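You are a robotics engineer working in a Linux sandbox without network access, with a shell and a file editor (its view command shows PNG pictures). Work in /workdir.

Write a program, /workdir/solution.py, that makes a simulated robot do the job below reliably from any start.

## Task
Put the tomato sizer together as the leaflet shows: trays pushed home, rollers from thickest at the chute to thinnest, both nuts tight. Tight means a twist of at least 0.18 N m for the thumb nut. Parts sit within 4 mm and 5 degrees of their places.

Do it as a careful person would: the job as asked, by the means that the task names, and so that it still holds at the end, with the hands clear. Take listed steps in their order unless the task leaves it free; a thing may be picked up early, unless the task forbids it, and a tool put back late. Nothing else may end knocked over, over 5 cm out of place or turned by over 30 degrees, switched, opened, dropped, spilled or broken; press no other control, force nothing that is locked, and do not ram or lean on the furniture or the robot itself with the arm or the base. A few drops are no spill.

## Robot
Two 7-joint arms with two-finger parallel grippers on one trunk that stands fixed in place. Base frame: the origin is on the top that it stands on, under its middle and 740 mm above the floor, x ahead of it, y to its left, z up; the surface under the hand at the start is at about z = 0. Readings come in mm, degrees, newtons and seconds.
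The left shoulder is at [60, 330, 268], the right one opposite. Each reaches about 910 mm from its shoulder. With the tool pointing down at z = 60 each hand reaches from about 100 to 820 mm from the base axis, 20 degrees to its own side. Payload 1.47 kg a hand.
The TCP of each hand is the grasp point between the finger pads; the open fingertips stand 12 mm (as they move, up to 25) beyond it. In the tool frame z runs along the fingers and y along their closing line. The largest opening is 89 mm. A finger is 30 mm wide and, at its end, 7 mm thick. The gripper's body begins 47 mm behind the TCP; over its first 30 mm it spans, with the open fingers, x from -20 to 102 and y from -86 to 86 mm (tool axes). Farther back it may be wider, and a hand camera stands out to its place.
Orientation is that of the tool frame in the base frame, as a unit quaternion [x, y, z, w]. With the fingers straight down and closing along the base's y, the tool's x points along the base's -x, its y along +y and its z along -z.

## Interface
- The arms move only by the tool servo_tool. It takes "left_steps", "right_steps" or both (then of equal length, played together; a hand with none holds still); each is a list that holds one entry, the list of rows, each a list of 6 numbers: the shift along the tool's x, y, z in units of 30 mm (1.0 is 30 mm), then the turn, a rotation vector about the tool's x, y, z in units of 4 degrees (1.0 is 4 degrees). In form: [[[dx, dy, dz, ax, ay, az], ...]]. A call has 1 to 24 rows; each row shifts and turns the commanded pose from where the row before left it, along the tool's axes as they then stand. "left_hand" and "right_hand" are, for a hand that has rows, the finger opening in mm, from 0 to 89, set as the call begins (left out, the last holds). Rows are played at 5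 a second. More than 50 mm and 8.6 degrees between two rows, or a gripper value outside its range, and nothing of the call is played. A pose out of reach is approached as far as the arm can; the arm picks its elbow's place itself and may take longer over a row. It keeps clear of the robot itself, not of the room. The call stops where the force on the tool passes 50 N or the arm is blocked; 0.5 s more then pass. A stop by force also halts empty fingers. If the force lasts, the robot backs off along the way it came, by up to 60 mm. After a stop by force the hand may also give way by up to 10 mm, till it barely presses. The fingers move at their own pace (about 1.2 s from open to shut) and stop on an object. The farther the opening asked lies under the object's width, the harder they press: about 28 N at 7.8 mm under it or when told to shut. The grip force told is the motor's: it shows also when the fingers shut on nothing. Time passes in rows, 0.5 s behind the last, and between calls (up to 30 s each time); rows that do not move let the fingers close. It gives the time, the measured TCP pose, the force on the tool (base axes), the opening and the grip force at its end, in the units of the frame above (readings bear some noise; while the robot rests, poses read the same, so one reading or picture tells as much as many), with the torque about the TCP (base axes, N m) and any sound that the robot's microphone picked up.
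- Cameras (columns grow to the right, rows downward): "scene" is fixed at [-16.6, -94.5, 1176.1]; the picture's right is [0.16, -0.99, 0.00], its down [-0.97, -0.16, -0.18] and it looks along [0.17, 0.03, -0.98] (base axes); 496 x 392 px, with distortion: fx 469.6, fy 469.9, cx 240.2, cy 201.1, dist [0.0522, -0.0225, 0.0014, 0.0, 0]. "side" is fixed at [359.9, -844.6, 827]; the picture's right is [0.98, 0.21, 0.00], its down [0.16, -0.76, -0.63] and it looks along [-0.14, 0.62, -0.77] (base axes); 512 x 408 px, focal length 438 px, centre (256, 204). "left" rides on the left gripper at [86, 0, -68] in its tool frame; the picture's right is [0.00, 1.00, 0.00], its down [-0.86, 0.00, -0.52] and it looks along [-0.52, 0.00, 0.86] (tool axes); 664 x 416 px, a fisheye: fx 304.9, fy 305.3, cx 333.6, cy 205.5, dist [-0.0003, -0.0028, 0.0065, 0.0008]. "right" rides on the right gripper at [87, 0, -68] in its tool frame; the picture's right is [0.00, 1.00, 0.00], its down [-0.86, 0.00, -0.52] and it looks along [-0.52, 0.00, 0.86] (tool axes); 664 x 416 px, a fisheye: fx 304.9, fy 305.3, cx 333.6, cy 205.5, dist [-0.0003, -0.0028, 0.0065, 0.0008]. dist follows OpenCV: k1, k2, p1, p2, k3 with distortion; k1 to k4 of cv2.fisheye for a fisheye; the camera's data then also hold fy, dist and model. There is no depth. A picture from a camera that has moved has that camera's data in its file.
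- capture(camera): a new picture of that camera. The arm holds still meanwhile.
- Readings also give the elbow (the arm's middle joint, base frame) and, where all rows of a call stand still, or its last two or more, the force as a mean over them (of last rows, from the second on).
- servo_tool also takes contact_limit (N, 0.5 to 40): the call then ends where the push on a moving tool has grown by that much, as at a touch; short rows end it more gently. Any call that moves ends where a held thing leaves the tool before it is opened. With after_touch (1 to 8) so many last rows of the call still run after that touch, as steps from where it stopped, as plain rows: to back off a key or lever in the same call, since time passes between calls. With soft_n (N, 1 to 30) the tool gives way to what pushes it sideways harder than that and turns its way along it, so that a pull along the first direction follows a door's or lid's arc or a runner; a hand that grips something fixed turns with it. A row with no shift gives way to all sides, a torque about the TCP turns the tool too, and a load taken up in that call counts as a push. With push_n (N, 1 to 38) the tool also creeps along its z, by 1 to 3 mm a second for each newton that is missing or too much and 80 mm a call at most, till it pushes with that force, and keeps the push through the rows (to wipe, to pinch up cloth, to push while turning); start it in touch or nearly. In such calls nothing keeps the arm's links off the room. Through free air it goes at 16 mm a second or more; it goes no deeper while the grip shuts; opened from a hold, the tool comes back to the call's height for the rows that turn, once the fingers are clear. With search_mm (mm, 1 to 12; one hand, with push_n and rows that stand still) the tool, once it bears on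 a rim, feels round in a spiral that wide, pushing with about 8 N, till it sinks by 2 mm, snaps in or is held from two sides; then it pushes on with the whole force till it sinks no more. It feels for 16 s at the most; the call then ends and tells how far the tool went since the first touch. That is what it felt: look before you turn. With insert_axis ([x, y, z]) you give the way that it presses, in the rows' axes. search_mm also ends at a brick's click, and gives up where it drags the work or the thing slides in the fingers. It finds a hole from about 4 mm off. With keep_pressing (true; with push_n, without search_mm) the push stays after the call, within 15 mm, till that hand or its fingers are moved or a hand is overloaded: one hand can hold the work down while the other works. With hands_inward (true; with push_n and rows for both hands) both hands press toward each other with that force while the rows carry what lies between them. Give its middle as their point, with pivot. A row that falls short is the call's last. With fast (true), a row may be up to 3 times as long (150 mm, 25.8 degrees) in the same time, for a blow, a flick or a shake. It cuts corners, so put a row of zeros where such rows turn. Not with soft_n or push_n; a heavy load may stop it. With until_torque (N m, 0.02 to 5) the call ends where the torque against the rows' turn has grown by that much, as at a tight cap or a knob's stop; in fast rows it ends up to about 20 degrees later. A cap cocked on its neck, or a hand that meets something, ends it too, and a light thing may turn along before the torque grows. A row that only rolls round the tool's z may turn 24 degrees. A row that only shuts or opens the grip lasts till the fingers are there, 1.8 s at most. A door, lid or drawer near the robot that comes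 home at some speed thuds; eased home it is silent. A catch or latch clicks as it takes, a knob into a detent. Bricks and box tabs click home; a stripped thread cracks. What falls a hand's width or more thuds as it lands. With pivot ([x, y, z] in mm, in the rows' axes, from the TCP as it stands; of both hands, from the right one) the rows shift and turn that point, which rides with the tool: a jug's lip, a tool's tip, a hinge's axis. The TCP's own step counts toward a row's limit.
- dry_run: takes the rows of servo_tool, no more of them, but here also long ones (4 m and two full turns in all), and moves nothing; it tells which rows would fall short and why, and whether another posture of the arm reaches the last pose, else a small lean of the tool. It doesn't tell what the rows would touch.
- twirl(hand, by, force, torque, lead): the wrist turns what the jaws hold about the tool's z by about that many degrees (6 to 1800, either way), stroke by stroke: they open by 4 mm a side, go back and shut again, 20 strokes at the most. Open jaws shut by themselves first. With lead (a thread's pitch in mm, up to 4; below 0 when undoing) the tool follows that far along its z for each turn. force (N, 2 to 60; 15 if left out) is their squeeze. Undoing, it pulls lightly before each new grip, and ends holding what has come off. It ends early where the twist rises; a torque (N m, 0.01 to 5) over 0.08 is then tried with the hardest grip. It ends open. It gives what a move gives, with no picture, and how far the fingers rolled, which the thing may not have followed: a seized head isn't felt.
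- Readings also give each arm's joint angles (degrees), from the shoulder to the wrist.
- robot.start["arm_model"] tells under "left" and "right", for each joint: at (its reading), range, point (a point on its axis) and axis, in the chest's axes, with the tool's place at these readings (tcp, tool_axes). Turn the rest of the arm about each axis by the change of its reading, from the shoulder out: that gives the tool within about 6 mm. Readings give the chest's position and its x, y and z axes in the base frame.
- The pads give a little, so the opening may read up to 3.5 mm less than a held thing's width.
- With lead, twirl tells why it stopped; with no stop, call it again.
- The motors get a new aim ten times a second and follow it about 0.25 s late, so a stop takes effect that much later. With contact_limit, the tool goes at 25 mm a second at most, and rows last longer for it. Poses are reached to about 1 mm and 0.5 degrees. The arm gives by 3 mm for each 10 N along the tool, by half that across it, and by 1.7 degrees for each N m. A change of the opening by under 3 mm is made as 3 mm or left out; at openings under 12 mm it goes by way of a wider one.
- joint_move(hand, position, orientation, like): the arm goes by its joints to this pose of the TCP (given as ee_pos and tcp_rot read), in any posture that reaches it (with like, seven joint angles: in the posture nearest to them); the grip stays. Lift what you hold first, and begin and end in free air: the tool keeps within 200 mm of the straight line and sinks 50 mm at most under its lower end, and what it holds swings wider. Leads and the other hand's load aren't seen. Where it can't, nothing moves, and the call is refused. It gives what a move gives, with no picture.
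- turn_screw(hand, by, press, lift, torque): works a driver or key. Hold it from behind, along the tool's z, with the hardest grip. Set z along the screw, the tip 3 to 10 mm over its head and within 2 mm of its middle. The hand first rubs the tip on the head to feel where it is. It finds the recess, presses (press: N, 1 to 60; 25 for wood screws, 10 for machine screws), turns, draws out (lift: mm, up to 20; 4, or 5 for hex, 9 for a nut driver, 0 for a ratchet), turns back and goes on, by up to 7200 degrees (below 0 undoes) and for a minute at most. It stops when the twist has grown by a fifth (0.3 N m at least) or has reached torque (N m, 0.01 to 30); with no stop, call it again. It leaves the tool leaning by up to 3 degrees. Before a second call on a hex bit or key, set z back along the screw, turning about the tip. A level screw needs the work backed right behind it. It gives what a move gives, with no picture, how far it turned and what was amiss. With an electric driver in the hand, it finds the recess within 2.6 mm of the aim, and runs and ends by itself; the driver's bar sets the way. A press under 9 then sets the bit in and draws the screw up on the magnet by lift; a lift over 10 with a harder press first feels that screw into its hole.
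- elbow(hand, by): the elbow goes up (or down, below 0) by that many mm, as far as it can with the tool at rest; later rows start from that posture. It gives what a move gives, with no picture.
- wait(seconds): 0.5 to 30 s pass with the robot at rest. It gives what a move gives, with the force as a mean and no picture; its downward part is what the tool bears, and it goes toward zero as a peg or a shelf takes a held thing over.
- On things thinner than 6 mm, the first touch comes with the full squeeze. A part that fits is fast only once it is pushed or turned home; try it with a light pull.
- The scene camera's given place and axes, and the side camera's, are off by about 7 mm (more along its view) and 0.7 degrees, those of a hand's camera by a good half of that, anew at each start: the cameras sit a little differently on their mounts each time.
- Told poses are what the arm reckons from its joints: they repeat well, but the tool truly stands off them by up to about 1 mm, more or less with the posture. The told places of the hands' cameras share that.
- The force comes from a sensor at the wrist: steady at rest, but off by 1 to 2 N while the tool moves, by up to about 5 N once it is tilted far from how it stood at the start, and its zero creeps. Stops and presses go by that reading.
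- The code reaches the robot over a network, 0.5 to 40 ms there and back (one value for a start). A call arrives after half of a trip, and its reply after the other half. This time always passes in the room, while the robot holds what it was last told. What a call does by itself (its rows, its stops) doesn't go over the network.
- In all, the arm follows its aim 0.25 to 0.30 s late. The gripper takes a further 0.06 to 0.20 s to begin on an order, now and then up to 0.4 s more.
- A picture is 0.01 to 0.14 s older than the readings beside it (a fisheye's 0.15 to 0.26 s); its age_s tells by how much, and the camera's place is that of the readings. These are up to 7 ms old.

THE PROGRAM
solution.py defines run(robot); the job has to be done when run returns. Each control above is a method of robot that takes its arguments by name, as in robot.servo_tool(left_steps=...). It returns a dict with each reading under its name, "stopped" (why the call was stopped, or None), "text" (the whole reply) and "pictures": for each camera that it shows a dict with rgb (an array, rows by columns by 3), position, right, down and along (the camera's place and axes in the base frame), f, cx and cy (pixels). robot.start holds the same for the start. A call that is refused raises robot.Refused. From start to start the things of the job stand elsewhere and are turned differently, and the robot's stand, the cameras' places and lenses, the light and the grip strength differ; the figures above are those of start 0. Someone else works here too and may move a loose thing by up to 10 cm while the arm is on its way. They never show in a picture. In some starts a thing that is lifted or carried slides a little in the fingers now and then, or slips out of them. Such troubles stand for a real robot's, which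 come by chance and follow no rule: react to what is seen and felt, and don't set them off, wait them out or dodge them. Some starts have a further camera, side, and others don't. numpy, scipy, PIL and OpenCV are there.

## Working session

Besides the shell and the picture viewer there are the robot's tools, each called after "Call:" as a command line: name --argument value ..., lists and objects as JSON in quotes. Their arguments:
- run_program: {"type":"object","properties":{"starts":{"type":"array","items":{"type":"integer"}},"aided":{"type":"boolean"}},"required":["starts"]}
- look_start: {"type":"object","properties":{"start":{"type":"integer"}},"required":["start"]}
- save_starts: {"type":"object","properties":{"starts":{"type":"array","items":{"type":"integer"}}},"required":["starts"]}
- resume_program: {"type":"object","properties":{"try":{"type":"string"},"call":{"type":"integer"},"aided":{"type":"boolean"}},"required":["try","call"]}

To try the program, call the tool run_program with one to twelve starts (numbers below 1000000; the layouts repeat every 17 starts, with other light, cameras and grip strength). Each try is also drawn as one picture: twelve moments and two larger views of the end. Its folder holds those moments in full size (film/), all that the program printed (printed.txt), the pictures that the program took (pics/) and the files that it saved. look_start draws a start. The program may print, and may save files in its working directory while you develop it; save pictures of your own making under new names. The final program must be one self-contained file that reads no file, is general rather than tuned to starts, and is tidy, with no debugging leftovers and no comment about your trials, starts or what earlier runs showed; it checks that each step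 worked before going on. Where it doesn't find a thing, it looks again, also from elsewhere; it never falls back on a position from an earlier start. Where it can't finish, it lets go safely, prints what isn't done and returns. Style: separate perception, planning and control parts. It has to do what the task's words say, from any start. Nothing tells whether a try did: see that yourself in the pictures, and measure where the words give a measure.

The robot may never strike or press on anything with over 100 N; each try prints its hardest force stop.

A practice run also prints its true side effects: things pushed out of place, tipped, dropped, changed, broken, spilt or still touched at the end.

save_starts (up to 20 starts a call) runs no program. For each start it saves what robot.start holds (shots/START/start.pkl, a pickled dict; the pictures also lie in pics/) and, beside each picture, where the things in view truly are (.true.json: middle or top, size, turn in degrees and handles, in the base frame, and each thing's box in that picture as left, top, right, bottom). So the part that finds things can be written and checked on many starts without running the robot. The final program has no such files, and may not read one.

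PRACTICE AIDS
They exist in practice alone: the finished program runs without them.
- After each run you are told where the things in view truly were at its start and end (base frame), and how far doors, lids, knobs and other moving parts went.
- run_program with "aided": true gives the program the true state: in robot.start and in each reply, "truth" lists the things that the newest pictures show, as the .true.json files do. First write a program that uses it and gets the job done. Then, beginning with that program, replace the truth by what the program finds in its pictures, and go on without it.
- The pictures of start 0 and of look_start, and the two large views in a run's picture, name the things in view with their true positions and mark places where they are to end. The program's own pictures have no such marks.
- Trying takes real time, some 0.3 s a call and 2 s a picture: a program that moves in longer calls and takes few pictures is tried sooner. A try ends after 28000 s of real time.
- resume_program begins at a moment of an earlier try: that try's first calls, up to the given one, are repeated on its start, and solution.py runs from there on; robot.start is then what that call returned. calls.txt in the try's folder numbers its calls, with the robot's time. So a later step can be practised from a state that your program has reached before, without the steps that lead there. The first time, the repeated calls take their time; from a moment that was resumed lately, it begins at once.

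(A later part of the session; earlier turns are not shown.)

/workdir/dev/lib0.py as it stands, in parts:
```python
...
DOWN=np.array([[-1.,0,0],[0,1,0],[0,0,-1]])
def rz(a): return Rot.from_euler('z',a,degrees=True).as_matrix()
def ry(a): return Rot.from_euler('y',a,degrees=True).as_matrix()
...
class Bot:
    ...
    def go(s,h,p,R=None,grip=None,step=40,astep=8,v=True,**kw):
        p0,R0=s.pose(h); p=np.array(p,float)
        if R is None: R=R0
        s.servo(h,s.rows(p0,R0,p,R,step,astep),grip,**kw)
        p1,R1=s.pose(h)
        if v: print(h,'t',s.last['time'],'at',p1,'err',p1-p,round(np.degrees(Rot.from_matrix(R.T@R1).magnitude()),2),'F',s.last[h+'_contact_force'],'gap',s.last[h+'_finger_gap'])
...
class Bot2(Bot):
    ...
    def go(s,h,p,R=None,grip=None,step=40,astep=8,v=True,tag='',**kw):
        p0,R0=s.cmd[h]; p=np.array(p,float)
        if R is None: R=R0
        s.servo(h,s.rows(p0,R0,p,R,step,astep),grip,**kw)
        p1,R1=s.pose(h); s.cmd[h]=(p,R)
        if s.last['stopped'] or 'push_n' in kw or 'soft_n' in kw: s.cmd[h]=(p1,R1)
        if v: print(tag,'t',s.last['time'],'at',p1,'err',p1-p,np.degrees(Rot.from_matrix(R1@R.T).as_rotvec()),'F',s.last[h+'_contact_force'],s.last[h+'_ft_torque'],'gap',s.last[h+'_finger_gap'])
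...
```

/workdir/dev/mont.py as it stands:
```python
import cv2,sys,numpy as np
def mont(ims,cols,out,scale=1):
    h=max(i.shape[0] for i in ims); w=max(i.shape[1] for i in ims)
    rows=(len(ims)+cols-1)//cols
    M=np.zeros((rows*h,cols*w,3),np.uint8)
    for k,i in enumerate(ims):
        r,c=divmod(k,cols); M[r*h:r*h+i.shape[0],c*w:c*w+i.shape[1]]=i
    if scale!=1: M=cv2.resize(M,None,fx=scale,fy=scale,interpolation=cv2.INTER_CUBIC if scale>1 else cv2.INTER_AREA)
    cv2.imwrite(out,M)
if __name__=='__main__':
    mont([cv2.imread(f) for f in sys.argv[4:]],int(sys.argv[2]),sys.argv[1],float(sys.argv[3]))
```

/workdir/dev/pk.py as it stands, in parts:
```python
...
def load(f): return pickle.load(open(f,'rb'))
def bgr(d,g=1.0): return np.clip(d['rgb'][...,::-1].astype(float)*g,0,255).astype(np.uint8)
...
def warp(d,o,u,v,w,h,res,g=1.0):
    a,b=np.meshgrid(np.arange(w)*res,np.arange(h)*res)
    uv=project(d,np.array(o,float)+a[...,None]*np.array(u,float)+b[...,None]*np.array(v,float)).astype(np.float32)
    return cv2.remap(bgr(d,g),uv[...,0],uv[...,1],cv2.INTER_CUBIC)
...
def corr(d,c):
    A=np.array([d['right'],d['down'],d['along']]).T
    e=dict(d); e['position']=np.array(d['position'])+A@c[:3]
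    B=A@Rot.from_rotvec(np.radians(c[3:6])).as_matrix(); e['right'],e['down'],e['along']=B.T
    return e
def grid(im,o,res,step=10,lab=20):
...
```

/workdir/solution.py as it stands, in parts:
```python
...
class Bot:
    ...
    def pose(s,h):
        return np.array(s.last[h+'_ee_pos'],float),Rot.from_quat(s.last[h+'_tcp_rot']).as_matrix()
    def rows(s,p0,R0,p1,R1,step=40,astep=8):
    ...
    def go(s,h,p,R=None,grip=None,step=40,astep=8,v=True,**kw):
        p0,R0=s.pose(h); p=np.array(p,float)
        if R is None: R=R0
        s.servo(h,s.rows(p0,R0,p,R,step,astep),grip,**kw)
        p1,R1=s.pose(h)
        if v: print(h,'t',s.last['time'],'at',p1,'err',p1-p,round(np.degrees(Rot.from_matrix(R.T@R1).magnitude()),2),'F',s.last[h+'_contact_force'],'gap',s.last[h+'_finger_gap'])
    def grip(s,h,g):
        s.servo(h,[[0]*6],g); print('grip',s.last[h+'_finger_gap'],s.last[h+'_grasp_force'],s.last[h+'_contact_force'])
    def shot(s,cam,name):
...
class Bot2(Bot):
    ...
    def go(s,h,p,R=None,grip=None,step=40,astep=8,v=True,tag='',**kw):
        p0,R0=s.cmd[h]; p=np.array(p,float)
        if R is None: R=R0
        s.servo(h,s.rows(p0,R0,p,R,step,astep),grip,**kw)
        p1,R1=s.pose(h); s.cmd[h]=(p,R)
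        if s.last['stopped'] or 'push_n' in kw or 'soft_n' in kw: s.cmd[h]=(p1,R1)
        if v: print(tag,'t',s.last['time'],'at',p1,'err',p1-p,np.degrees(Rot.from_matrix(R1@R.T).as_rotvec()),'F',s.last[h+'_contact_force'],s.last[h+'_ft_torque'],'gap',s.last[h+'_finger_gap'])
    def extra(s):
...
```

Call:
run_program --starts '[0]'

```text
start 0: the program ran to its end; ended at 64 s after 61 calls; force stops 0; side effects: none; picture: runs/005_start0/film.png
truly, at the start (base frame, mm): catch tray middle [262.0, -387.0, 17.0], turned -93.0 degrees; catch tray middle [179.0, -525.0, 17.0], turned -21.0 degrees; catch tray middle [118.0, -190.0, 17.0], turned 42.0 degrees; thickest roller middle [286.0, 252.0, 30.0], turned -117.0 degrees; thick roller middle [338.0, 355.0, 30.0], turned -117.0 degrees; thin roller middle [259.0, 200.0, 30.0], turned -117.0 degrees; thinnest roller middle [312.0, 304.0, 30.0], turned -117.0 degrees; keeper bar middle [366.0, -418.0, 6.0], turned -92.0 degrees; keeper bar middle [420.0, -410.0, 6.0], turned -89.0 degrees; thumb nut middle [395.0, 95.0, 9.0], turned 100.0 degrees; thumb nut middle [475.0, 181.0, 9.0], turned 122.0 degrees; leaflet middle [579.0, -105.0, 133.0], turned -90.0 degrees; roller rack middle [299.0, 277.0, 17.0], turned -117.0 degrees
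truly, at the end (base frame, mm): catch tray middle [262.0, -387.0, 17.0], turned -93.0 degrees; catch tray middle [179.0, -525.0, 17.0], turned -21.0 degrees; catch tray middle [118.0, -190.0, 17.0], turned 42.0 degrees; thickest roller middle [286.0, 252.0, 30.0], turned -117.0 degrees; thick roller middle [338.0, 355.0, 30.0], turned -117.0 degrees; thin roller middle [259.0, 200.0, 30.0], turned -117.0 degrees; thinnest roller middle [312.0, 304.0, 30.0], turned -117.0 degrees; keeper bar middle [366.0, -418.0, 6.0], turned -92.0 degrees; keeper bar middle [420.0, -410.0, 6.0], turned -89.0 degrees; thumb nut middle [395.0, 95.0, 9.0], turned 100.0 degrees; thumb nut middle [475.0, 181.0, 9.0], turned 122.0 degrees; roller rack middle [299.0, 277.0, 17.0], turned -117.0 degrees; leaflet middle [579.0, -105.0, 133.0], turned -90.0 degrees; peel plate middle [375.0, 475.0, 36.0], turned -90.0 degrees; retaining cap middle [295.0, 440.0, 8.0], turned -90.0 degrees; guide roller middle [215.0, 440.0, 25.0], turned -90.0 degrees
] gap 0.0
 t 35.9 at [ 230.  -100.9   43.5] err [-0.3 -0.9 -0.7] [-0.  -0.  -0.1] F [-0.4, 0.0, -0.3] [0.0, -0.06, -0.01] gap 0.0
 t 36.9 at [ 229.  -100.5  119.5] err [-1.  -0.5 -0.5] [ 0.1 -0.1 -0.1] F [-0.3, 0.0, -0.4] [0.01, -0.05, 0.0] gap 39.9
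 t 38.5 at [ 216.7 -273.1  119.6] err [  6.7 111.2  -0.4] [0.  0.  1.2] F [-0.3, 0.2, 0.0] [-0.03, -0.04, -0.01] gap 39.9
[37.6, -72.7, -23.2, 180.2, -23.2, 72.4, -140.5]
 t 39.2 at [ 217.1 -274.   119.5] err [  7.1 110.3  49.5] [0.  0.  1.2] F [-0.4, 0.0, 0.0] [-0.01, -0.05, -0.01] gap 39.9
 t 40.0 at [ 217.1 -274.   119.6] err [  7.1 110.3  85.6] [0.  0.  1.2] F [-0.2, -0.1, 0.0] [0.01, -0.03, -0.01] gap 39.9
grip 0.0 22.3 [-0.2, 0.1, -0.1]
 t 42.8 at [ 216.7 -273.9  205.4] err [  6.7 110.4  85.4] [-0.  -0.1  1.2] F [-0.4, 0.0, 0.0] [-0.01, -0.07, 0.0] gap 0.0
 t 45.3 at [159.8  62.8 205.8] err [ -0.2 109.8  85.8] [-0.2  0.   1.1] F [-0.5, 0.0, 0.1] [0.0, -0.08, 0.0] gap 0.0
 t 46.7 at [160.1  63.1 126.7] err [  0.1 110.1  85.7] [-0.2  0.   1.1] F [-0.2, 0.2, 0.0] [-0.02, -0.03, -0.01] gap 0.0
in t 48.0 at [175.5  62.7 126.6] err [  0.5 109.7  85.6] [-0.2  0.   1. ] F [-0.6, 0.2, 0.0] [-0.03, -0.09, 0.0] gap 0.0
in t 49.2 at [185.4  63.3 126.7] err [  0.4 110.3  85.7] [-0.2  0.   1. ] F [-0.4, 0.0, 0.1] [0.0, -0.06, 0.0] gap 0.0
in t 50.4 at [195.9  63.  126.5] err [  0.9 110.   85.5] [-0.2  0.1  1. ] F [-0.6, 0.1, -0.2] [-0.02, -0.09, 0.0] gap 0.0
in t 51.9 at [215.6  63.6 126.3] err [  0.6 110.6  85.3] [-0.2  0.1  1. ] F [-0.2, -0.3, -0.3] [0.05, -0.03, -0.01] gap 0.0
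in t 54.1 at [245.7  64.  127.1] err [  0.7 111.   86.1] [-0.2  0.1  1. ] F [-0.8, 0.1, -0.2] [-0.01, -0.12, -0.01] gap 0.0
in t 55.6 at [266.4  64.6 127. ] err [  1.4 111.6  86. ] [-0.2  0.1  1. ] F [-0.1, -0.1, -0.1] [0.02, -0.01, -0.01] gap 0.0
in t 56.8 at [275.9  65.1 127.2] err [  0.9 112.1  86.2] [-0.1  0.1  1.1] F [-0.4, 0.1, -0.2] [-0.02, -0.06, -0.01] gap 0.0
in t 57.8 at [280.3  64.6 126.8] err [  0.3 111.6  85.8] [-0.2  0.1  1. ] F [-0.2, 0.0, 0.0] [0.0, -0.04, -0.01] gap 0.0
["right joints allow a turn about the tool's z of: [290.0, -50.0]"]
grip 30.0 0.2 [-0.3, 0.0, -0.1]
 t 60.0 at [250.4  64.2 126.8] err [  0.4 111.2  85.8] [-0.2  0.   1. ] F [-0.3, 0.3, 0.1] [-0.05, -0.04, 0.0] gap 30.0
 t 61.2 at [250.   63.7 235.9] err [  0.  110.7  85.9] [ 0.  -0.1  1.1] F [-0.3, 0.2, -0.2] [-0.03, -0.04, -0.01] gap 88.8
 t 62.5 at [350.   65.5 227.8] err [  1.1 112.5  84.9] [-0.  -0.2  1.2] F [-0.4, 0.1, 0.0] [-0.01, -0.07, 0.01] gap 88.8
```

```bash
cd /workdir; head -c 5000 runs/005_start0/printed.txt; sed -n 30,36p runs/005_start0/calls.txt | cut -c1-200
```

```text
{'stopped': None, 'right hand would fall short': "row 3 (row 3: the arm would meet the robot's body; short by 131.0 mm and 14.0 degrees; no clear posture reaches the last pose from here)"} right hand would fall short: row 3 (row 3: the arm would meet the robot's body; short by 131.0 mm and 14.0 degrees; no clear posture reaches the last pose from here)
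{'stopped': None, 'right hand would fall short': 'row 3 (row 3: joint 2, 7 at its end (1 is at the shoulder); short by 100.0 mm and 29.0 degrees; no clear posture reaches the last pose from here)'} right hand would fall short: row 3 (row 3: joint 2, 7 at its end (1 is at the shoulder); short by 100.0 mm and 29.0 degrees; no clear posture reaches the last pose from here)
{'stopped': None, 'right hand would fall short': 'row 3, 4 (row 3: the arm is stretched; short by 91.0 mm and 0.0 degrees; no clear posture reaches the last pose from here)'} right hand would fall short: row 3, 4 (row 3: the arm is stretched; short by 91.0 mm and 0.0 degrees; no clear posture reaches the last pose from here)
{'stopped': None, 'right hand would fall short': "row 3 (row 3: the arm would meet the robot's body; short by 26.0 mm and 5.0 degrees; no clear posture reaches the last pose from here; it does with the tool turned by [0.0, 30.0, 0.0] degrees about the base axes)"} right hand would fall short: row 3 (row 3: the arm would meet the robot's body; short by 26.0 mm and 5.0 degrees; no clear posture reaches the last pose from here; it does with the tool turned by [0.0, 30.0, 0.0] degrees about the base axes)
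{'stopped': None, 'right hand would fall short': "row 3 (row 3: the arm would meet the robot's body; short by 113.0 mm and 0.0 degrees; no clear posture reaches the last pose from here)"} right hand would fall short: row 3 (row 3: the arm would meet the robot's body; short by 113.0 mm and 0.0 degrees; no clear posture reaches the last pose from here)
 t 5.3 at [ 230.1 -100.4   60.4] err [ 0.1 -0.4  0.4] [-0.1  0.   0.3] F [0.0, 0.0, -0.2] [0.0, -0.01, 0.0] gap 88.8
STOP stopped in row 13 (right hand): the force on the tool changed by as much as was asked; the commanded pose now lies on the row's line, as far along as the tool got
touch 89 t 10.4 at [230.9 -99.9  12.2] err [ 0.9  0.1 12.2] [-0.1  0.   0.3] F [-0.4, -0.1, 0.3] [0.02, -0.07, -0.01] gap 88.8
STOP stopped in row 9 (right hand): the force on the tool changed by as much as was asked; the commanded pose now lies on the row's line, as far along as the tool got
touch 60 t 15.1 at [230.2 -99.9  21.1] err [ 0.2  0.1 21.1] [-0.  -0.  -0.2] F [-0.2, -0.2, 1.1] [0.0, -0.03, -0.01] gap 60.1
STOP stopped in row 7 (right hand): the force on the tool changed by as much as was asked; the commanded pose now lies on the row's line, as far along as the tool got
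touch 40 t 19.5 at [229.8 -99.7  24. ] err [-0.2  0.3 24. ] [0. 0. 0.] F [-0.2, 0.3, 0.3] [-0.05, -0.06, 0.0] gap 39.9
STOP stopped in row 6 (right hand): the force on the tool changed by as much as was asked; the commanded pose now lies on the row's line, as far along as the tool got
touch 28 t 23.7 at [ 229.3 -100.1   24.9] err [-0.7 -0.1 24.9] [0. 0. 0.] F [0.1, -0.2, 0.5] [-0.01, 0.01, -0.01] gap 28.1
STOP stopped in row 6 (right hand): the force on the tool changed by as much as was asked; the commanded pose now lies on the row's line, as far along as the tool got
touch 10 t 27.4 at [ 230.5 -100.2   25. ] err [ 0.5 -0.2 25. ] [0. 0. 0.] F [-0.3, 0.1, 0.6] [-0.02, -0.06, 0.0] gap 9.9
STOP stopped in row 7 (right hand): the force on the tool changed by as much as was asked; the commanded pose now lies on the row's line, as far along as the tool got
touch 0 t 31.8 at [230.3 -99.9  24.2] err [ 0.3  0.1 24.2] [0. 0. 0.] F [-0.5, 0.0, 1.1] [-0.01, -0.07, 0.0] gap 0.0
["right joints allow a turn about the tool's z of: [310.0, -60.0]", "stopped in row 7 (right hand): the force on the tool changed by as much as was asked; the commanded pose now lies on the row's line, as far along as the tool got"]
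[ 230.3 -100.    24.2] [-0.4, 0.2, 0.2]
 t 33.7 at [ 230.3 -100.    24.2] err [0. 0. 2.] [0. 0. 0.] F [-1.8, -2.0, 6.3] [-0.05, -0.05, 0.0] gap 0.0
 t 34.4 at [ 230.3 -100.    24.2] err [0. 0. 4.] [-0.1 -0.  -0. ] F [-3.4, -4.1, 12.6] [-0.08, -0.03, 0.0] gap 0.0
 t 35.2 at [ 230.3 -100.    24.2] err [0. 0. 6.] [-0.1 -0.  -0. ] F [-4.8, -6.0, 18.7] [-0.13, 0.03, -0.01] gap 0.0
 t 35.9 at [ 230.  -100.9   43.5] err [-0.3 -0.9 -0.7] [-0.  -0.  -0.1] F [-0.4, 0.0, -0.3] [0.0, -0.06, -0.01] gap 0.0
 t 36.9 at [ 229.  -100.5  119.5] err [-1.  -0.5 -0.5] [ 0.1 -0.1 -0.1] F [-0.3, 0.0, -0.4] [0.01, -0.05, 0.0] gap 39.9
 t 38.5 at [ 216.7 -273.1  119.6] err [  6.7 111.2  -0.4] [0.  0.  1.2] F [-0.3, 0.2, 0.0] [-0.03, -0.04, -0.01] gap 39.9
[37.6, -72.7, -23.2, 180.2, -23.2, 72.4, -140.5]
 t 39.2 at [ 217.1 -274.   119.5] err [  7.1 110.3  49.5] [0.  0.  1.2] F [-0.4, 0.0, 0.0] [-0.01, -0.05, -0.01] gap 39.9
 t 40.0 at [ 217.1 -274.   119.6] err [  7.1 110.3  85.6] [0.  0.  1.2] F [-0.2, -0.1, 30 35.9 s servo_tool
31 36.9 s servo_tool
32 38.5 s servo_tool
33 39.2 s servo_tool
34 39.2 s capture
35 40.0 s servo_tool
36 40.0 s capture
```

```bash
cd /workdir; cat dev/lib0.py > solution.py; cat >> solution.py <<'E'
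import re
def run(robot):
    b=Bot2(robot);h='right'
    b.go('left',[330,400,330],DOWN,v=False)
    b.go(h,[400,-330,200],rz(-30)@DOWN,v=False)
    cur=-30
    for w in(0,-15,-30,-45,-60,-90,-135,-180,-225,-270,-300,-330,-345):
        while abs(cur-w)>1:
            cur+=np.clip(w-cur,-90,90); b.go(h,[400,-330,200],rz(cur)@DOWN,v=False)
        out=[]
        for z in(35,130):
          for tilt in(-30,-15,0,15,30):
            p,R=b.cmd[h];R1=rz(w)@ry(-tilt)@DOWN;q=np.array([330,-330,z],float)
            rows=b.rows(p,R,q,R1,1000,180)+b.rows(q,R1,q-[230,0,0],R1,10.01)
            t=robot.dry_run(right_steps=[rows])['text']
            m=re.search(r'\(row (\d+): ([^;]*)',t)
            out.append(f"{270-10*(int(m[1])-2)}{'B' if 'body' in m[2] else m[2][:12]}" if m else t[:20])
        print(w,b.last['right_joint angles'],out)
E
```

```text
(no output)
```

Call:
run_program --starts '[0]'

```text
start 0: the program ran to its end; ended at 23 s after 145 calls; force stops 0; side effects: none; picture: runs/006_start0/film.png
truly, at the start (base frame, mm): catch tray middle [262.0, -387.0, 17.0], turned -93.0 degrees; catch tray middle [179.0, -525.0, 17.0], turned -21.0 degrees; catch tray middle [118.0, -190.0, 17.0], turned 42.0 degrees; thickest roller middle [286.0, 252.0, 30.0], turned -117.0 degrees; thick roller middle [338.0, 355.0, 30.0], turned -117.0 degrees; thin roller middle [259.0, 200.0, 30.0], turned -117.0 degrees; thinnest roller middle [312.0, 304.0, 30.0], turned -117.0 degrees; keeper bar middle [366.0, -418.0, 6.0], turned -92.0 degrees; keeper bar middle [420.0, -410.0, 6.0], turned -89.0 degrees; thumb nut middle [395.0, 95.0, 9.0], turned 100.0 degrees; thumb nut middle [475.0, 181.0, 9.0], turned 122.0 degrees; leaflet middle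 [579.0, -105.0, 133.0], turned -90.0 degrees; roller rack middle [299.0, 277.0, 17.0], turned -117.0 degrees
truly, at the end (base frame, mm): catch tray middle [262.0, -387.0, 17.0], turned -93.0 degrees; catch tray middle [179.0, -525.0, 17.0], turned -21.0 degrees; catch tray middle [118.0, -190.0, 17.0], turned 42.0 degrees; thickest roller middle [286.0, 252.0, 30.0], turned -117.0 degrees; thick roller middle [338.0, 355.0, 30.0], turned -117.0 degrees; thin roller middle [259.0, 200.0, 30.0], turned -117.0 degrees; thinnest roller middle [312.0, 304.0, 30.0], turned -117.0 degrees; keeper bar middle [366.0, -418.0, 6.0], turned -92.0 degrees; keeper bar middle [420.0, -410.0, 6.0], turned -89.0 degrees; thumb nut middle [395.0, 95.0, 9.0], turned 100.0 degrees; thumb nut middle [475.0, 181.0, 9.0], turned 122.0 degrees; leaflet middle [579.0, -105.0, 133.0], turned -90.0 degrees; peel plate middle [375.0, 475.0, 36.0], turned -90.0 degrees; retaining cap middle [295.0, 440.0, 8.0], turned -90.0 degrees; guide roller middle [215.0, 440.0, 25.0], turned -90.0 degrees; plate stand middle [375.0, 475.0, 8.0], turned -90.0 degrees
0 [51.0, -34.4, -45.9, 143.4, -26.6, 64.6, -157.4] ['130B', '160B', '200B', '240B', '240B', '130B', '160B', '180B', '200joint 2, 4 a', '280joint 4 at i']
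-15 [47.6, -32.7, -43.0, 143.7, -24.2, 63.6, -144.0] ['130B', '160B', '180joint 4 at i', '240B', '230B', '130B', '150B', '170B', '190joint 2, 4 a', '280joint 4 at i']
-30 [44.3, -31.2, -40.3, 143.9, -22.2, 62.6, -131.1] ['120B', '140B', '180joint 4 at i', '240B', '230B', '110B', '130B', '150B', '180joint 2, 4 a', '260joint 4 at i']
-45 [41.0, -30.0, -37.4, 144.1, -20.2, 61.9, -117.6] ['130B', '130B', '180joint 4 at i', '230B', '230joint 4 at i', '120B', '120B', '130B', '160joint 2, 4 a', '190joint 2, 4 a']
-60 [37.8, -28.8, -34.6, 144.2, -18.3, 61.3, -104.3] ['140B', '140B', '180joint 4 at i', '200joint 4 at i', '210joint 4 at i', '130B', '130B', '130B', '150B', '160B']
-90 [31.5, -27.0, -28.9, 144.4, -14.8, 60.4, -77.2] ['160B', '170B', '180joint 4 at i', '180B', '160B', '150B', '160B', '160B', '160B', '150B']
-135 [24.4, -25.5, -22.5, 144.6, -11.2, 59.7, -35.4] ['230joint 4 at i', '220joint 4 at i', '180joint 4 at i', '130B', '130B', '220joint 2, 4 a', '170joint 2, 4 a', '120B', '120B', '120B']
-180 [15.6, -24.4, -14.4, 144.6, -7.1, 59.3, 6.3] ['250B', '250B', '180joint 4 at i', '110joint 4 at i', '90B', '280joint 4 at i', '200joint 2, 4 a', '130B', '100B', '80B']
-225 [7.4, -23.6, -6.8, 144.6, -3.3, 59.0, 47.8] ['230joint 4 at i', '230B', '180joint 4 at i', '130B', '130B', '190joint 2, 4 a', '160joint 2, 4 a', '120B', '120B', '120B']
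-270 [-0.8, -23.5, 0.8, 144.7, 0.2, 58.8, 90.0] ['160B', '180B', '180joint 4 at i', '170B', '160B', '150B', '160B', '160B', '160B', '150B']
-300 [-6.2, -23.6, 5.8, 144.7, 2.6, 59.0, 118.0] ['140B', '140joint 4, 7 a', '180joint 4 at i', '200joint 4 at i', '200joint 4 at i', '130B', '130B', '150B', '160B', '170joint 2, 4 a']
-330 [-9.8, -23.8, 9.2, 144.6, 4.1, 59.0, 146.7] ['120B', '150B', '210B', '250B', '260B', '120B', '140B', '150B', '220B', '260joint 4, 7 a']
-345 [-12.5, -24.0, 11.8, 144.6, 5.3, 59.1, 160.5] ['130B', '160B', '210B', '270B', '280B', '120B', '150B', '170B', '240B', '280B']
```

```bash
cd /workdir; cat > dev/ff.py <<'E'
import sys,json,glob; sys.path.insert(0,'dev')
from pk import *
np.set_printoptions(precision=1,suppress=True,linewidth=200)
res=2.
def templ(yaw):
    n=150;S=4;im=np.zeros((n*S,n*S),np.uint8);R=Rot.from_euler('z',yaw,degrees=True).as_matrix()[:2,:2]
    e=[-125,-91,-77,-35,-21,21,35,77,91,125]
    for s in(-1,1):
        for i in range(5):
            P=np.array([[s*44,e[2*i]],[s*60,e[2*i]],[s*60,e[2*i+1]],[s*44,e[2*i+1]]])@R.T
            cv2.fillConvexPoly(im,np.round((P/res+n/2)*S).astype(int),255)
    t=cv2.GaussianBlur(cv2.resize(im,(n,n),interpolation=cv2.INTER_AREA).astype(np.float32)/255,(0,0),.7)
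    g=np.dstack([cv2.Sobel(t,-1,1,0),cv2.Sobel(t,-1,0,1)]);return g/np.linalg.norm(g,axis=2).sum()
T={y:templ(y) for y in range(-30,31,2)}
for s in range(17):
    d=load(f'shots/{s}/start.pkl');out=[]
    for c,p in d['pictures'].items():
        im=np.log(warp(p,[50,-800,80],[1,0,0],[0,1,0],350,600,res).astype(np.float32).min(2)+10);im=cv2.GaussianBlur(im,(0,0),.7)
        g=np.dstack([cv2.Sobel(im,-1,1,0),cv2.Sobel(im,-1,0,1)])/8;g/=np.linalg.norm(g,axis=2)[...,None]+.02
        best=max((lambda m:(m[1],50+(m[3][0]+75)*res,-800+(m[3][1]+75)*res,y))(cv2.minMaxLoc(cv2.matchTemplate(g,t,cv2.TM_CCORR))) for y,t in T.items())
        out.append(f'{c} {best[0]:.2f} {best[1]:.0f},{best[2]:.0f},{best[3]}')
    Tr={tuple(t['centre']):t for f in glob.glob(f'shots/{s}/pics/*.true.json') for t in json.load(open(f))['things'] if t['name']=='catch tray'}
    o=[]
    for t in Tr.values():
        a=np.radians(t['yaw']+90);q=np.array(t['centre'][:2])-52*np.array([np.cos(a),np.sin(a)]);v=q-[60,-330]
        o.append(f"r{np.hypot(*v):.0f} w{(t['yaw']+90-np.degrees(np.arctan2(v[1],v[0])))%360-360:.0f}")
    print(s,' | '.join(out),o)
E
python3 dev/ff.py
```

```text
0 scene 0.70 324,-120,0 | right 0.67 350,-110,0 | left 0.62 350,-96,0 | side 0.42 356,-102,0 ['r160 w-343', 'r263 w-223', 'r137 w-276']
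1 scene 0.74 398,-354,0 | right 0.43 400,-346,0 | left 0.72 394,-356,0 | side 0.70 400,-356,0 ['r336 w-302', 'r447 w-53', 'r187 w-121']
2 scene 0.77 408,52,0 | right 0.37 500,50,0 | left 0.68 402,44,0 | side 0.52 416,42,0 ['r130 w-57', 'r165 w-41', 'r268 w-73']
3 scene 0.76 390,-130,0 | right 0.61 404,-158,0 | left 0.75 400,-148,0 | side 0.56 404,-156,0 ['r336 w-248', 'r158 w-274', 'r175 w-272']
4 scene 0.67 406,-158,0 | right 0.54 396,-154,0 | left 0.73 398,-148,0 | side 0.36 402,-152,-2 ['r261 w-169', 'r388 w-251', 'r234 w-213']
5 scene 0.74 414,46,0 | right 0.71 400,48,0 | left 0.72 404,48,0 | side 0.62 398,46,0 ['r110 w-57', 'r313 w-47', 'r290 w-188']
6 scene 0.71 418,-56,0 | right 0.67 398,-56,0 | left 0.73 396,-52,0 | side 0.43 398,-44,0 ['r155 w-321', 'r369 w-222', 'r267 w-121']
7 scene 0.72 412,-32,0 | right 0.61 404,-56,0 | left 0.69 396,-50,0 | side 0.69 400,-50,0 ['r206 w-3', 'r223 w-290', 'r221 w-174']
8 scene 0.71 390,-16,0 | right 0.71 400,-6,0 | left 0.68 400,-2,0 | side 0.53 394,-2,0 ['r245 w-187', 'r314 w-169', 'r328 w-136']
9 scene 0.70 408,-150,-2 | right 0.60 402,-158,0 | left 0.75 402,-156,0 | side 0.54 400,-168,0 ['r222 w-6', 'r305 w-324', 'r225 w-266']
10 scene 0.74 418,-446,0 | right 0.29 504,180,-30 | left 0.61 396,-456,0 | side 0.41 400,-446,0 ['r543 w-127', 'r529 w-251', 'r259 w-272']
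11 scene 0.72 354,-52,0 | right 0.60 352,-60,0 | left 0.76 354,-60,0 | side 0.67 352,-56,0 ['r197 w-220', 'r257 w-168', 'r239 w-109']
12 scene 0.79 396,-442,0 | right 0.31 388,-456,0 | left 0.65 402,-448,0 | side 0.34 400,-448,0 ['r337 w-349', 'r558 w-345', 'r394 w-127']
13 scene 0.55 406,-40,0 | right 0.68 398,-58,0 | left 0.64 394,-60,0 | side 0.53 416,-80,0 ['r224 w-187', 'r304 w-167', 'r240 w-195']
14 scene 0.79 394,-260,0 | right 0.64 394,-256,0 | left 0.68 396,-244,0 | side 0.70 398,-256,0 ['r198 w-297', 'r454 w-152', 'r161 w-100']
15 scene 0.73 398,-146,0 | right 0.63 396,-158,0 | left 0.71 404,-152,0 | side 0.67 414,-144,0 ['r184 w-327', 'r289 w-311', 'r114 w-38']
16 scene 0.75 358,-104,0 | right 0.65 348,-104,0 | left 0.74 352,-98,0 | side 0.40 252,180,-30 ['r113 w-311', 'r137 w-280', 'r202 w-139']
```

```bash
cd /workdir; mkdir -p src; cat > src/a_base.py <<'E'
"""Assembles the tomato sizer: trays, rollers, keeper bars, thumb nuts.

Units are mm, degrees and newtons. Poses are 4 x 4 matrices in the base frame.
The file has four parts: geometry and models, perception, planning, control.
"""
import itertools
from dataclasses import dataclass, field

import cv2
import numpy as np
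from scipy.spatial.transform import Rotation


# =============================================================================
# Geometry
# =============================================================================

def shift(x=0.0, y=0.0, z=0.0):
    pose = np.eye(4)
    pose[:3, 3] = x, y, z
    return pose


def turn(x=0.0, y=0.0, z=0.0):
    """Rotation given as a rotation vector in degrees."""
    pose = np.eye(4)
    pose[:3, :3] = Rotation.from_rotvec([x, y, z], degrees=True).as_matrix()
    return pose


def step(six):
    return shift(*six[:3]) @ turn(*six[3:])


def six_of(pose):
    return np.r_[pose[:3, 3], Rotation.from_matrix(pose[:3, :3]).as_rotvec(degrees=True)]


def inverse(pose):
    result = np.eye(4)
    result[:3, :3] = pose[:3, :3].T
    result[:3, 3] = -pose[:3, :3].T @ pose[:3, 3]
    return result


def apply(pose, points):
    return np.asarray(points, float) @ pose[:3, :3].T + pose[:3, 3]


def unit(vectors):
    return vectors / np.maximum(np.linalg.norm(vectors, axis=-1, keepdims=True), 1e-9)


def wrap(angle, period=360.0):
    return (angle + period / 2) % period - period / 2


def bearing(vector):
    return float(np.degrees(np.arctan2(vector[1], vector[0])))


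def distance(a, b):
    """Level distance between the origins of two poses."""
    return float(np.linalg.norm(a[:2, 3] - b[:2, 3]))


def slant(pose, axis=2):
    """Angle between one axis of a pose and the vertical."""
    return float(np.degrees(np.arccos(np.clip(pose[2, axis], -1, 1))))


DOWN = turn(y=180)


def hand_pose(position, yaw=0.0, pitch=0.0):
    """Fingers down, the camera looking along yaw; pitch swings the fingers that way."""
    return shift(*position) @ turn(z=yaw) @ turn(y=-pitch) @ DOWN


def yaw_and_lean(tool):
    """Splits a tool's orientation into turn(z=yaw) @ turn(*lean) @ DOWN."""
    x, y, z, w = Rotation.from_matrix((tool @ DOWN)[:3, :3]).as_quat()
    yaw = wrap(2 * np.degrees(np.arctan2(z, w)))
    return yaw, six_of(turn(z=-yaw) @ tool @ DOWN)[3:5]


def line(start, end, length, angle=8.0):
    """Poses along the straight way from start to end, the start left out."""
    change = six_of(inverse(start) @ end)
    count = max(1, int(np.ceil(max(np.linalg.norm(change[:3]) / length,
                                   np.linalg.norm(change[3:]) / angle))))
    return [start @ step(change * (k + 1) / count) for k in range(count)]
E
cat > dev/ctl0.py <<'E'
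import pickle
np.set_printoptions(precision=1,suppress=True,linewidth=200)
class A:
    def __init__(s,robot,side):
        s.robot=robot;s.side=side;s.sign=1 if side=='right' else -1;s.sh=np.array([60,-330*s.sign]);s.read(robot.start);s.aim=s.pose
    def read(s,r):
        s.reply=r;h=s.side;s.pose=shift(*r[h+'_ee_pos']);s.pose[:3,:3]=Rotation.from_quat(r[h+'_tcp_rot']).as_matrix()
        s.force=np.array(r[h+'_contact_force']);s.gap=r[h+'_finger_gap'];s.j=r[h+'_joint angles']
    def play(s,poses,grip=None,tag=None,free=True,**kw):
        for i in range(0,len(poses),24):
            c=poses[i:i+24];rows=[(six_of(inverse(a)@b)/[30,30,30,4,4,4]).tolist() for a,b in zip([s.aim]+c,c)]
            a={s.side+'_steps':[rows]}
            if grip is not None:a[s.side+'_hand']=grip
            s.read(s.robot.servo_tool(**a,**kw));s.aim=c[-1]
            if s.reply['stopped'] or 'push_n' in kw or 'soft_n' in kw: s.aim=s.pose
            elif free:
                e=six_of(inverse(s.pose)@s.aim);lim=np.array([.6]*3+[.33]*3);s.aim=s.pose@step(np.clip(e,-lim,lim))
                if abs(e).max()>4: print('SHORT',e)
            if s.reply['stopped']: break
        if tag: s.show(tag,poses[-1])
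    def show(s,tag,t=None):
        t=s.aim if t is None else t
        ex=[l[:230] for l in s.reply['text'].split('\n') if not l.startswith(('time','left_','right_','chest','left joints','right joints'))]
        print(tag,'t',s.reply['time'],s.pose[:3,3],'e',s.pose[:3,3]-t[:3,3],six_of(s.pose@inverse(t))[3:],'F',s.force,s.reply[s.side+'_ft_torque'],'gap',s.gap,s.reply[s.side+'_grasp_force'],[e.replace('the force on the tool changed by as much as was asked; the commanded pose now lies on the row\'s line, as far along as the tool got','touch') for e in ex])
    def go(s,t,length=40,**kw): s.play(line(s.aim,t,length),**kw)
    def by(s,x=0,y=0,z=0,length=40,**kw): s.go(shift(x,y,z)@s.aim,length,**kw)
    def grip(s,g,**kw): s.play([s.aim],g,free=False,**kw)
    def polar(s,t):
        v=t[:2,3]-s.sh;yaw,lean=yaw_and_lean(t);az=bearing(v);return np.r_[np.hypot(*v),az,t[2,3],s.sign*(yaw-az),lean]
    def travel(s,t,z=200,**kw):
        a=s.polar(s.aim);b=s.polar(t);a[3]=-180-s.j[6]+wrap(a[3]+180+s.j[6]);b[3]=-178+wrap(b[3]+178)
        z=max(z,a[2],b[2]);P=[]
        up=shift(z=z-a[2])@s.aim;a[2]=z;b[2]=z
        n=int(max(abs(a[0]-b[0])/30,abs(a[1]-b[1])*max(a[0],b[0])/57/30,abs(b[1]-a[1]+s.sign*(b[3]-a[3]))/6.5,abs(a[4:]-b[4:]).max()/4))+1
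        for k in range(n):
            q=a+(b-a)*(k+1)/n;P.append(shift(*(s.sh+q[0]*np.array([np.cos(np.radians(q[1])),np.sin(np.radians(q[1]))])),z)@turn(z=q[1]+s.sign*q[3])@turn(*q[4:])@DOWN)
        s.play(line(s.aim,up,40)+P+line(P[-1],t,40),**kw);s.go(t)
    def shot(s,name,cam=None):
        cam=cam or s.side
        s.read(s.robot.wait(seconds=.5));c=s.robot.capture(camera=cam);d=dict(c['pictures'][cam]);d['reply']={k:v for k,v in s.reply.items() if k!='pictures'};d['truth']=c.get('truth')
        pickle.dump(d,open(name+'.pkl','wb'))
E
cat src/a_base.py dev/ctl0.py > solution.py; cat >> solution.py <<'E'
def run(robot):
    L=A(robot,'left');R=A(robot,'right');F=shift(349.3,-105,0)@turn(z=.1)
    L.travel(hand_pose([330,100,250],-90,50))
    R.travel(hand_pose([330,-150,250],0))
    for g in(89,40,10):
        R.grip(g);L.shot(f'gx{g}')
    R.travel(hand_pose([330,-150,250],-90))
    for g in(10,30,50,89):
        R.grip(g);L.shot(f'gy{g}')
    L.travel(hand_pose([330,350,250],20))
    T=shift(262,-387,0)@turn(z=-3)@shift(15);G=hand_pose([-22+4,0,38],0,-10)
    R.travel(shift(z=60)@T@G,grip=70,tag='pre');R.shot('t0');R.go(T@G,15,tag='at');R.grip(0,tag='grip');R.shot('t1')
    S=F@shift(-60-52-6,58,6)
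    R.travel(shift(z=15)@S@G,130,tag='hover');R.shot('t2')
    R.go(shift(z=-4)@S@G,2,contact_limit=3,tag='down')
    for i in range(5): R.by(x=9,length=3,contact_limit=10,free=False,tag='in')
    R.shot('t3');R.grip(66);R.by(z=50);R.shot('t4')
    P=lambda x:F@shift(x,58,20)@hand_pose([0,0,0],0,10)@shift(-15,0,25).__matmul__(np.eye(4)).dot(np.eye(4))
    P=lambda x:F@hand_pose([x,58,20],0,10)@shift(15,0,-25)
    R.go(shift(z=50)@P(-135),grip=26);R.go(P(-135),15,tag='behind');R.go(P(-80),5,contact_limit=10,tag='push')
    for x in range(-76,-53,3):
        R.go(P(x),3,free=False,tag='push')
        if abs(R.force[0])>30: break
    R.go(P(-110));R.by(z=70,grip=89);R.shot('t5')
E
```

```text
(no output)
```

Call:
run_program --starts '[0]'

```text
start 0: the program ran to its end; ended at 105 s after 73 calls; force stops 0; side effects: none; picture: runs/007_start0/film.png
truly, at the start (base frame, mm): catch tray middle [262.0, -387.0, 17.0], turned -93.0 degrees; catch tray middle [179.0, -525.0, 17.0], turned -21.0 degrees; catch tray middle [118.0, -190.0, 17.0], turned 42.0 degrees; thickest roller middle [286.0, 252.0, 30.0], turned -117.0 degrees; thick roller middle [338.0, 355.0, 30.0], turned -117.0 degrees; thin roller middle [259.0, 200.0, 30.0], turned -117.0 degrees; thinnest roller middle [312.0, 304.0, 30.0], turned -117.0 degrees; keeper bar middle [366.0, -418.0, 6.0], turned -92.0 degrees; keeper bar middle [420.0, -410.0, 6.0], turned -89.0 degrees; thumb nut middle [395.0, 95.0, 9.0], turned 100.0 degrees; thumb nut middle [475.0, 181.0, 9.0], turned 122.0 degrees; leaflet middle [579.0, -105.0, 133.0], turned -90.0 degrees; roller rack middle [299.0, 277.0, 17.0], turned -117.0 degrees
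truly, at the end (base frame, mm): catch tray middle [231.0, -257.0, 17.0], turned -142.0 degrees; catch tray middle [179.0, -525.0, 17.0], turned -21.0 degrees; catch tray middle [113.0, -192.0, 17.0], turned 38.0 degrees; thickest roller middle [286.0, 252.0, 30.0], turned -117.0 degrees; thick roller middle [338.0, 355.0, 30.0], turned -117.0 degrees; thin roller middle [259.0, 200.0, 30.0], turned -117.0 degrees; thinnest roller middle [312.0, 304.0, 30.0], turned -117.0 degrees; keeper bar middle [366.0, -418.0, 6.0], turned -92.0 degrees; keeper bar middle [420.0, -410.0, 6.0], turned -89.0 degrees; thumb nut middle [395.0, 95.0, 9.0], turned 100.0 degrees; thumb nut middle [475.0, 181.0, 9.0], turned 122.0 degrees; peel plate middle [375.0, 475.0, 36.0], turned -90.0 degrees; roller rack middle [299.0, 277.0, 17.0], turned -117.0 degrees; retaining cap middle [295.0, 440.0, 8.0], turned -90.0 degrees; guide roller middle [215.0, 440.0, 25.0], turned -90.0 degrees; plate stand middle [375.0, 475.0, 8.0], turned -90.0 degrees
] gap 70.0 0.0 []
at t 58.1 [ 259.1 -386.4   37.4] e [ 0.1  0.4 -0.6] [0.1 0.2 0. ] F [-0.3  0.2 -0.1] [-0.02, -0.05, 0.0] gap 70.0 0.0 []
grip t 60.2 [ 259.2 -386.3   37.6] e [ 0.2  0.5 -0.4] [0.1 0.1 0. ] F [-0.3 -0.1  0.3] [-0.02, -0.05, 0.01] gap 50.2 27.1 []
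SHORT [ 2.4 -4.3  8.1  1.2  1.  -0.6]
hover t 72.9 [251.7 -96.1 122.4] e [ 38.5 -48.9  63.4] [ -0.1   1.1 -54.4] F [-0.6  0.2  0.1] [-0.04, -0.08, 0.01] gap 29.7 1.9 ['stopped in row 3 (right hand): the held thing left the tool; the commanded pose is now the measured one']
down t 78.4 [212.8 -47.4  39.5] e [-0.4 -0.2 -0.5] [ 0.  -0.2  0. ] F [-0.3  0.2  0.1] [-0.04, -0.05, 0.01] gap 0.0 22.8 []
in t 79.6 [223.  -46.7  39.6] e [ 0.8  0.5 -0.4] [ 0.1 -0.2  0. ] F [-0.2  0.3  0.1] [-0.04, -0.03, 0.01] gap 0.0 22.1 []
in t 81.0 [230.8 -46.9  39.3] e [-0.4  0.3 -0.7] [ 0.1 -0.2  0. ] F [-0.3  0.2  0.2] [-0.02, -0.05, 0.01] gap 0.0 22.1 []
in t 82.3 [240.2 -47.2  39.5] e [ 0.   0.  -0.5] [ 0.1 -0.2  0. ] F [-0.5 -0.1  0. ] [0.02, -0.08, 0.0] gap 0.0 22.6 []
in t 83.5 [249.3 -47.2  39.4] e [ 0.1  0.  -0.6] [ 0.1 -0.2  0. ] F [-0.5 -0.1 -0.3] [0.02, -0.07, 0.01] gap 0.0 22.8 []
in t 84.8 [258.4 -46.8  39.2] e [ 0.2  0.4 -0.8] [ 0.1 -0.2  0. ] F [-0.7  0.1  0.2] [-0.01, -0.11, 0.0] gap 0.0 23.1 []
behind t 91.9 [195.2 -47.2  41.3] e [ 0.1  0.1 -0.7] [-0.2  0.1 -0. ] F [-0.7 -0.2  0. ] [0.02, -0.09, 0.0] gap 26.4 0.1 []
push t 94.7 [250.2 -47.1  41.8] e [ 0.1  0.1 -0.2] [-0.1  0.1 -0.1] F [-0.6  0.   0.2] [0.0, -0.08, -0.01] gap 26.4 0.1 []
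push t 95.7 [254.  -47.6  41.4] e [-0.1 -0.4 -0.6] [-0.1  0.1 -0.1] F [-0.5 -0.3  0. ] [0.03, -0.07, 0.0] gap 26.4 0.1 []
push t 96.4 [257.  -47.2  41.6] e [-0.1 -0.  -0.4] [-0.1  0.1 -0.1] F [-0.7 -0.1 -0.1] [0.01, -0.11, -0.01] gap 26.4 0.0 []
push t 97.2 [260.6 -47.6  41.3] e [ 0.5 -0.4 -0.7] [-0.1  0.1 -0.1] F [-0.7 -0.1  0. ] [0.01, -0.1, -0.01] gap 26.4 0.1 []
push t 98.1 [263.6 -46.8  41.6] e [ 0.5  0.4 -0.4] [-0.1  0.1 -0.1] F [-0.3  0.   0. ] [0.0, -0.05, -0.01] gap 26.4 0.1 []
push t 99.1 [266.  -47.6  41.1] e [-0.1 -0.5 -0.9] [-0.1  0.1 -0.1] F [-0.3 -0.4  0.1] [0.05, -0.05, 0.0] gap 26.4 0.1 []
push t 99.8 [268.9 -46.7  41.1] e [-0.2  0.4 -0.9] [-0.1  0.1 -0.1] F [-0.6 -0.1  0. ] [0.01, -0.09, -0.01] gap 26.4 0.0 []
push t 100.8 [272.5 -47.3  41.1] e [ 0.4 -0.2 -0.9] [-0.1  0.1 -0.1] F [-0.4 -0.2  0.1] [0.03, -0.06, 0.0] gap 26.4 0.1 []
push t 101.6 [273.2 -47.2  41. ] e [-1.9 -0.1 -1. ] [-0.1  0.1  0.1] F [-5.7 -0.7  1.9] [0.04, -0.05, 0.05] gap 26.1 0.1 []
```

```bash
cd /workdir; head -c 900 runs/007_start0/printed.txt; cat runs/007_start0/calls.txt | sed -n 40,52p; python3 - <<'E'
import sys; sys.path.insert(0,'dev')
from pk import *
cal=np.load('dev/cal0.npy')
ims=[]
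for n in 'gx89 gx40 gx10 gy89 gy30'.split():
    d=corr(load(f'runs/007_start0/{n}.pkl'),cal[1]);r=d['reply'];R=Rot.from_quat(r['right_tcp_rot']).as_matrix();p=np.array(r['right_ee_pos'])
    d['rgb']=(255*(d['rgb']/255.)**.6).astype(np.uint8)
    u=R[:,0] if n[1]=='x' else R[:,1]
    ims.append(grid(warp(d,p-u*130-R[:,2]*230,u,R[:,2],520,540,.5),[(-130,1),(-230,1)],.5,20,40))
ims.append(cv2.resize(cv2.rotate(bgr(load('runs/007_start0/t1.pkl'),1.3),cv2.ROTATE_180),(520,326)))
mont(ims,3,'v/a.png',1)
E
```

```text
pre t 55.0 [ 258.8 -386.5   97.5] e [-0.2  0.3 -0.5] [-0.   0.3 -0.1] F [-0.5  0.3 -0.1] [-0.03, -0.07, 0.01] gap 70.0 0.0 []
at t 58.1 [ 259.1 -386.4   37.4] e [ 0.1  0.4 -0.6] [0.1 0.2 0. ] F [-0.3  0.2 -0.1] [-0.02, -0.05, 0.0] gap 70.0 0.0 []
grip t 60.2 [ 259.2 -386.3   37.6] e [ 0.2  0.5 -0.4] [0.1 0.1 0. ] F [-0.3 -0.1  0.3] [-0.02, -0.05, 0.01] gap 50.2 27.1 []
SHORT [ 2.4 -4.3  8.1  1.2  1.  -0.6]
hover t 72.9 [251.7 -96.1 122.4] e [ 38.5 -48.9  63.4] [ -0.1   1.1 -54.4] F [-0.6  0.2  0.1] [-0.04, -0.08, 0.01] gap 29.7 1.9 ['stopped in row 3 (right hand): the held thing left the tool; the commanded pose is now the measured one']
down t 78.4 [212.8 -47.4  39.5] e [-0.4 -0.2 -0.5] [ 0.  -0.2  0. ] F [-0.3  0.2  0.1] [-0.04, -0.05, 0.01] gap 0.0 22.8 []
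in t 79.6 [223.  -46.7  39.6] e [ 0.8  0.5 -0.4] [ 0.1 -0.2  0. ] F [-0.2  0.3  0.1] [-0.04, -0.03, 0.01] gap 0.0 22.1 []
in t 81.40 61.2 s capture
41 66.6 s servo_tool
42 72.0 s servo_tool
43 72.9 s servo_tool
44 74.9 s servo_tool
45 75.9 s wait
46 75.9 s capture
47 78.4 s servo_tool
48 79.6 s servo_tool
49 81.0 s servo_tool
50 82.3 s servo_tool
51 83.5 s servo_tool
52 84.8 s servo_tool
```

View /workdir/v/a.png

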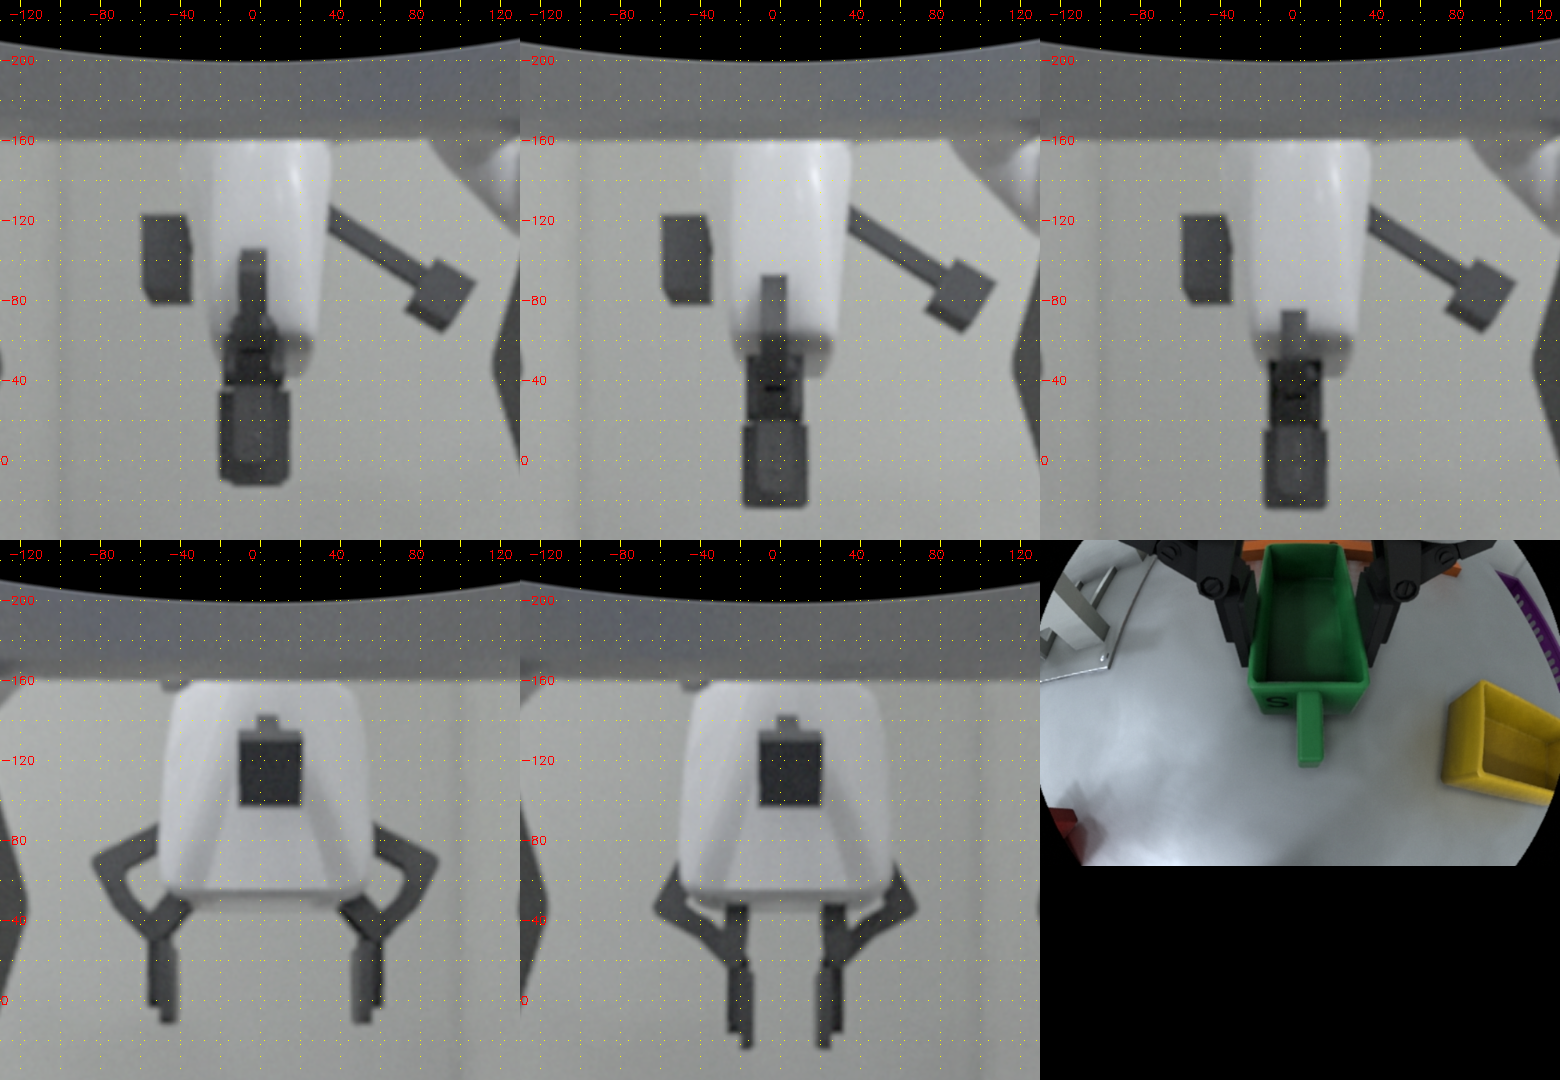

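```bash
cd /workdir; ls runs/007_start0/film; python3 - <<'E'
import sys,glob; sys.path.insert(0,'dev')
from pk import *
f=sorted(glob.glob('runs/007_start0/film/*'));print(cv2.imread(f[0]).shape)
mont([cv2.imread(x) for x in f[6:10]],2,'v/a.png',.7)
E
```

```text
00_0s.png
01_11s.png
02_17s.png
03_30s.png
04_39s.png
05_55s.png
06_60s.png
07_72s.png
08_78s.png
09_89s.png
10_95s.png
11_105s.png
(400, 640, 3)
```

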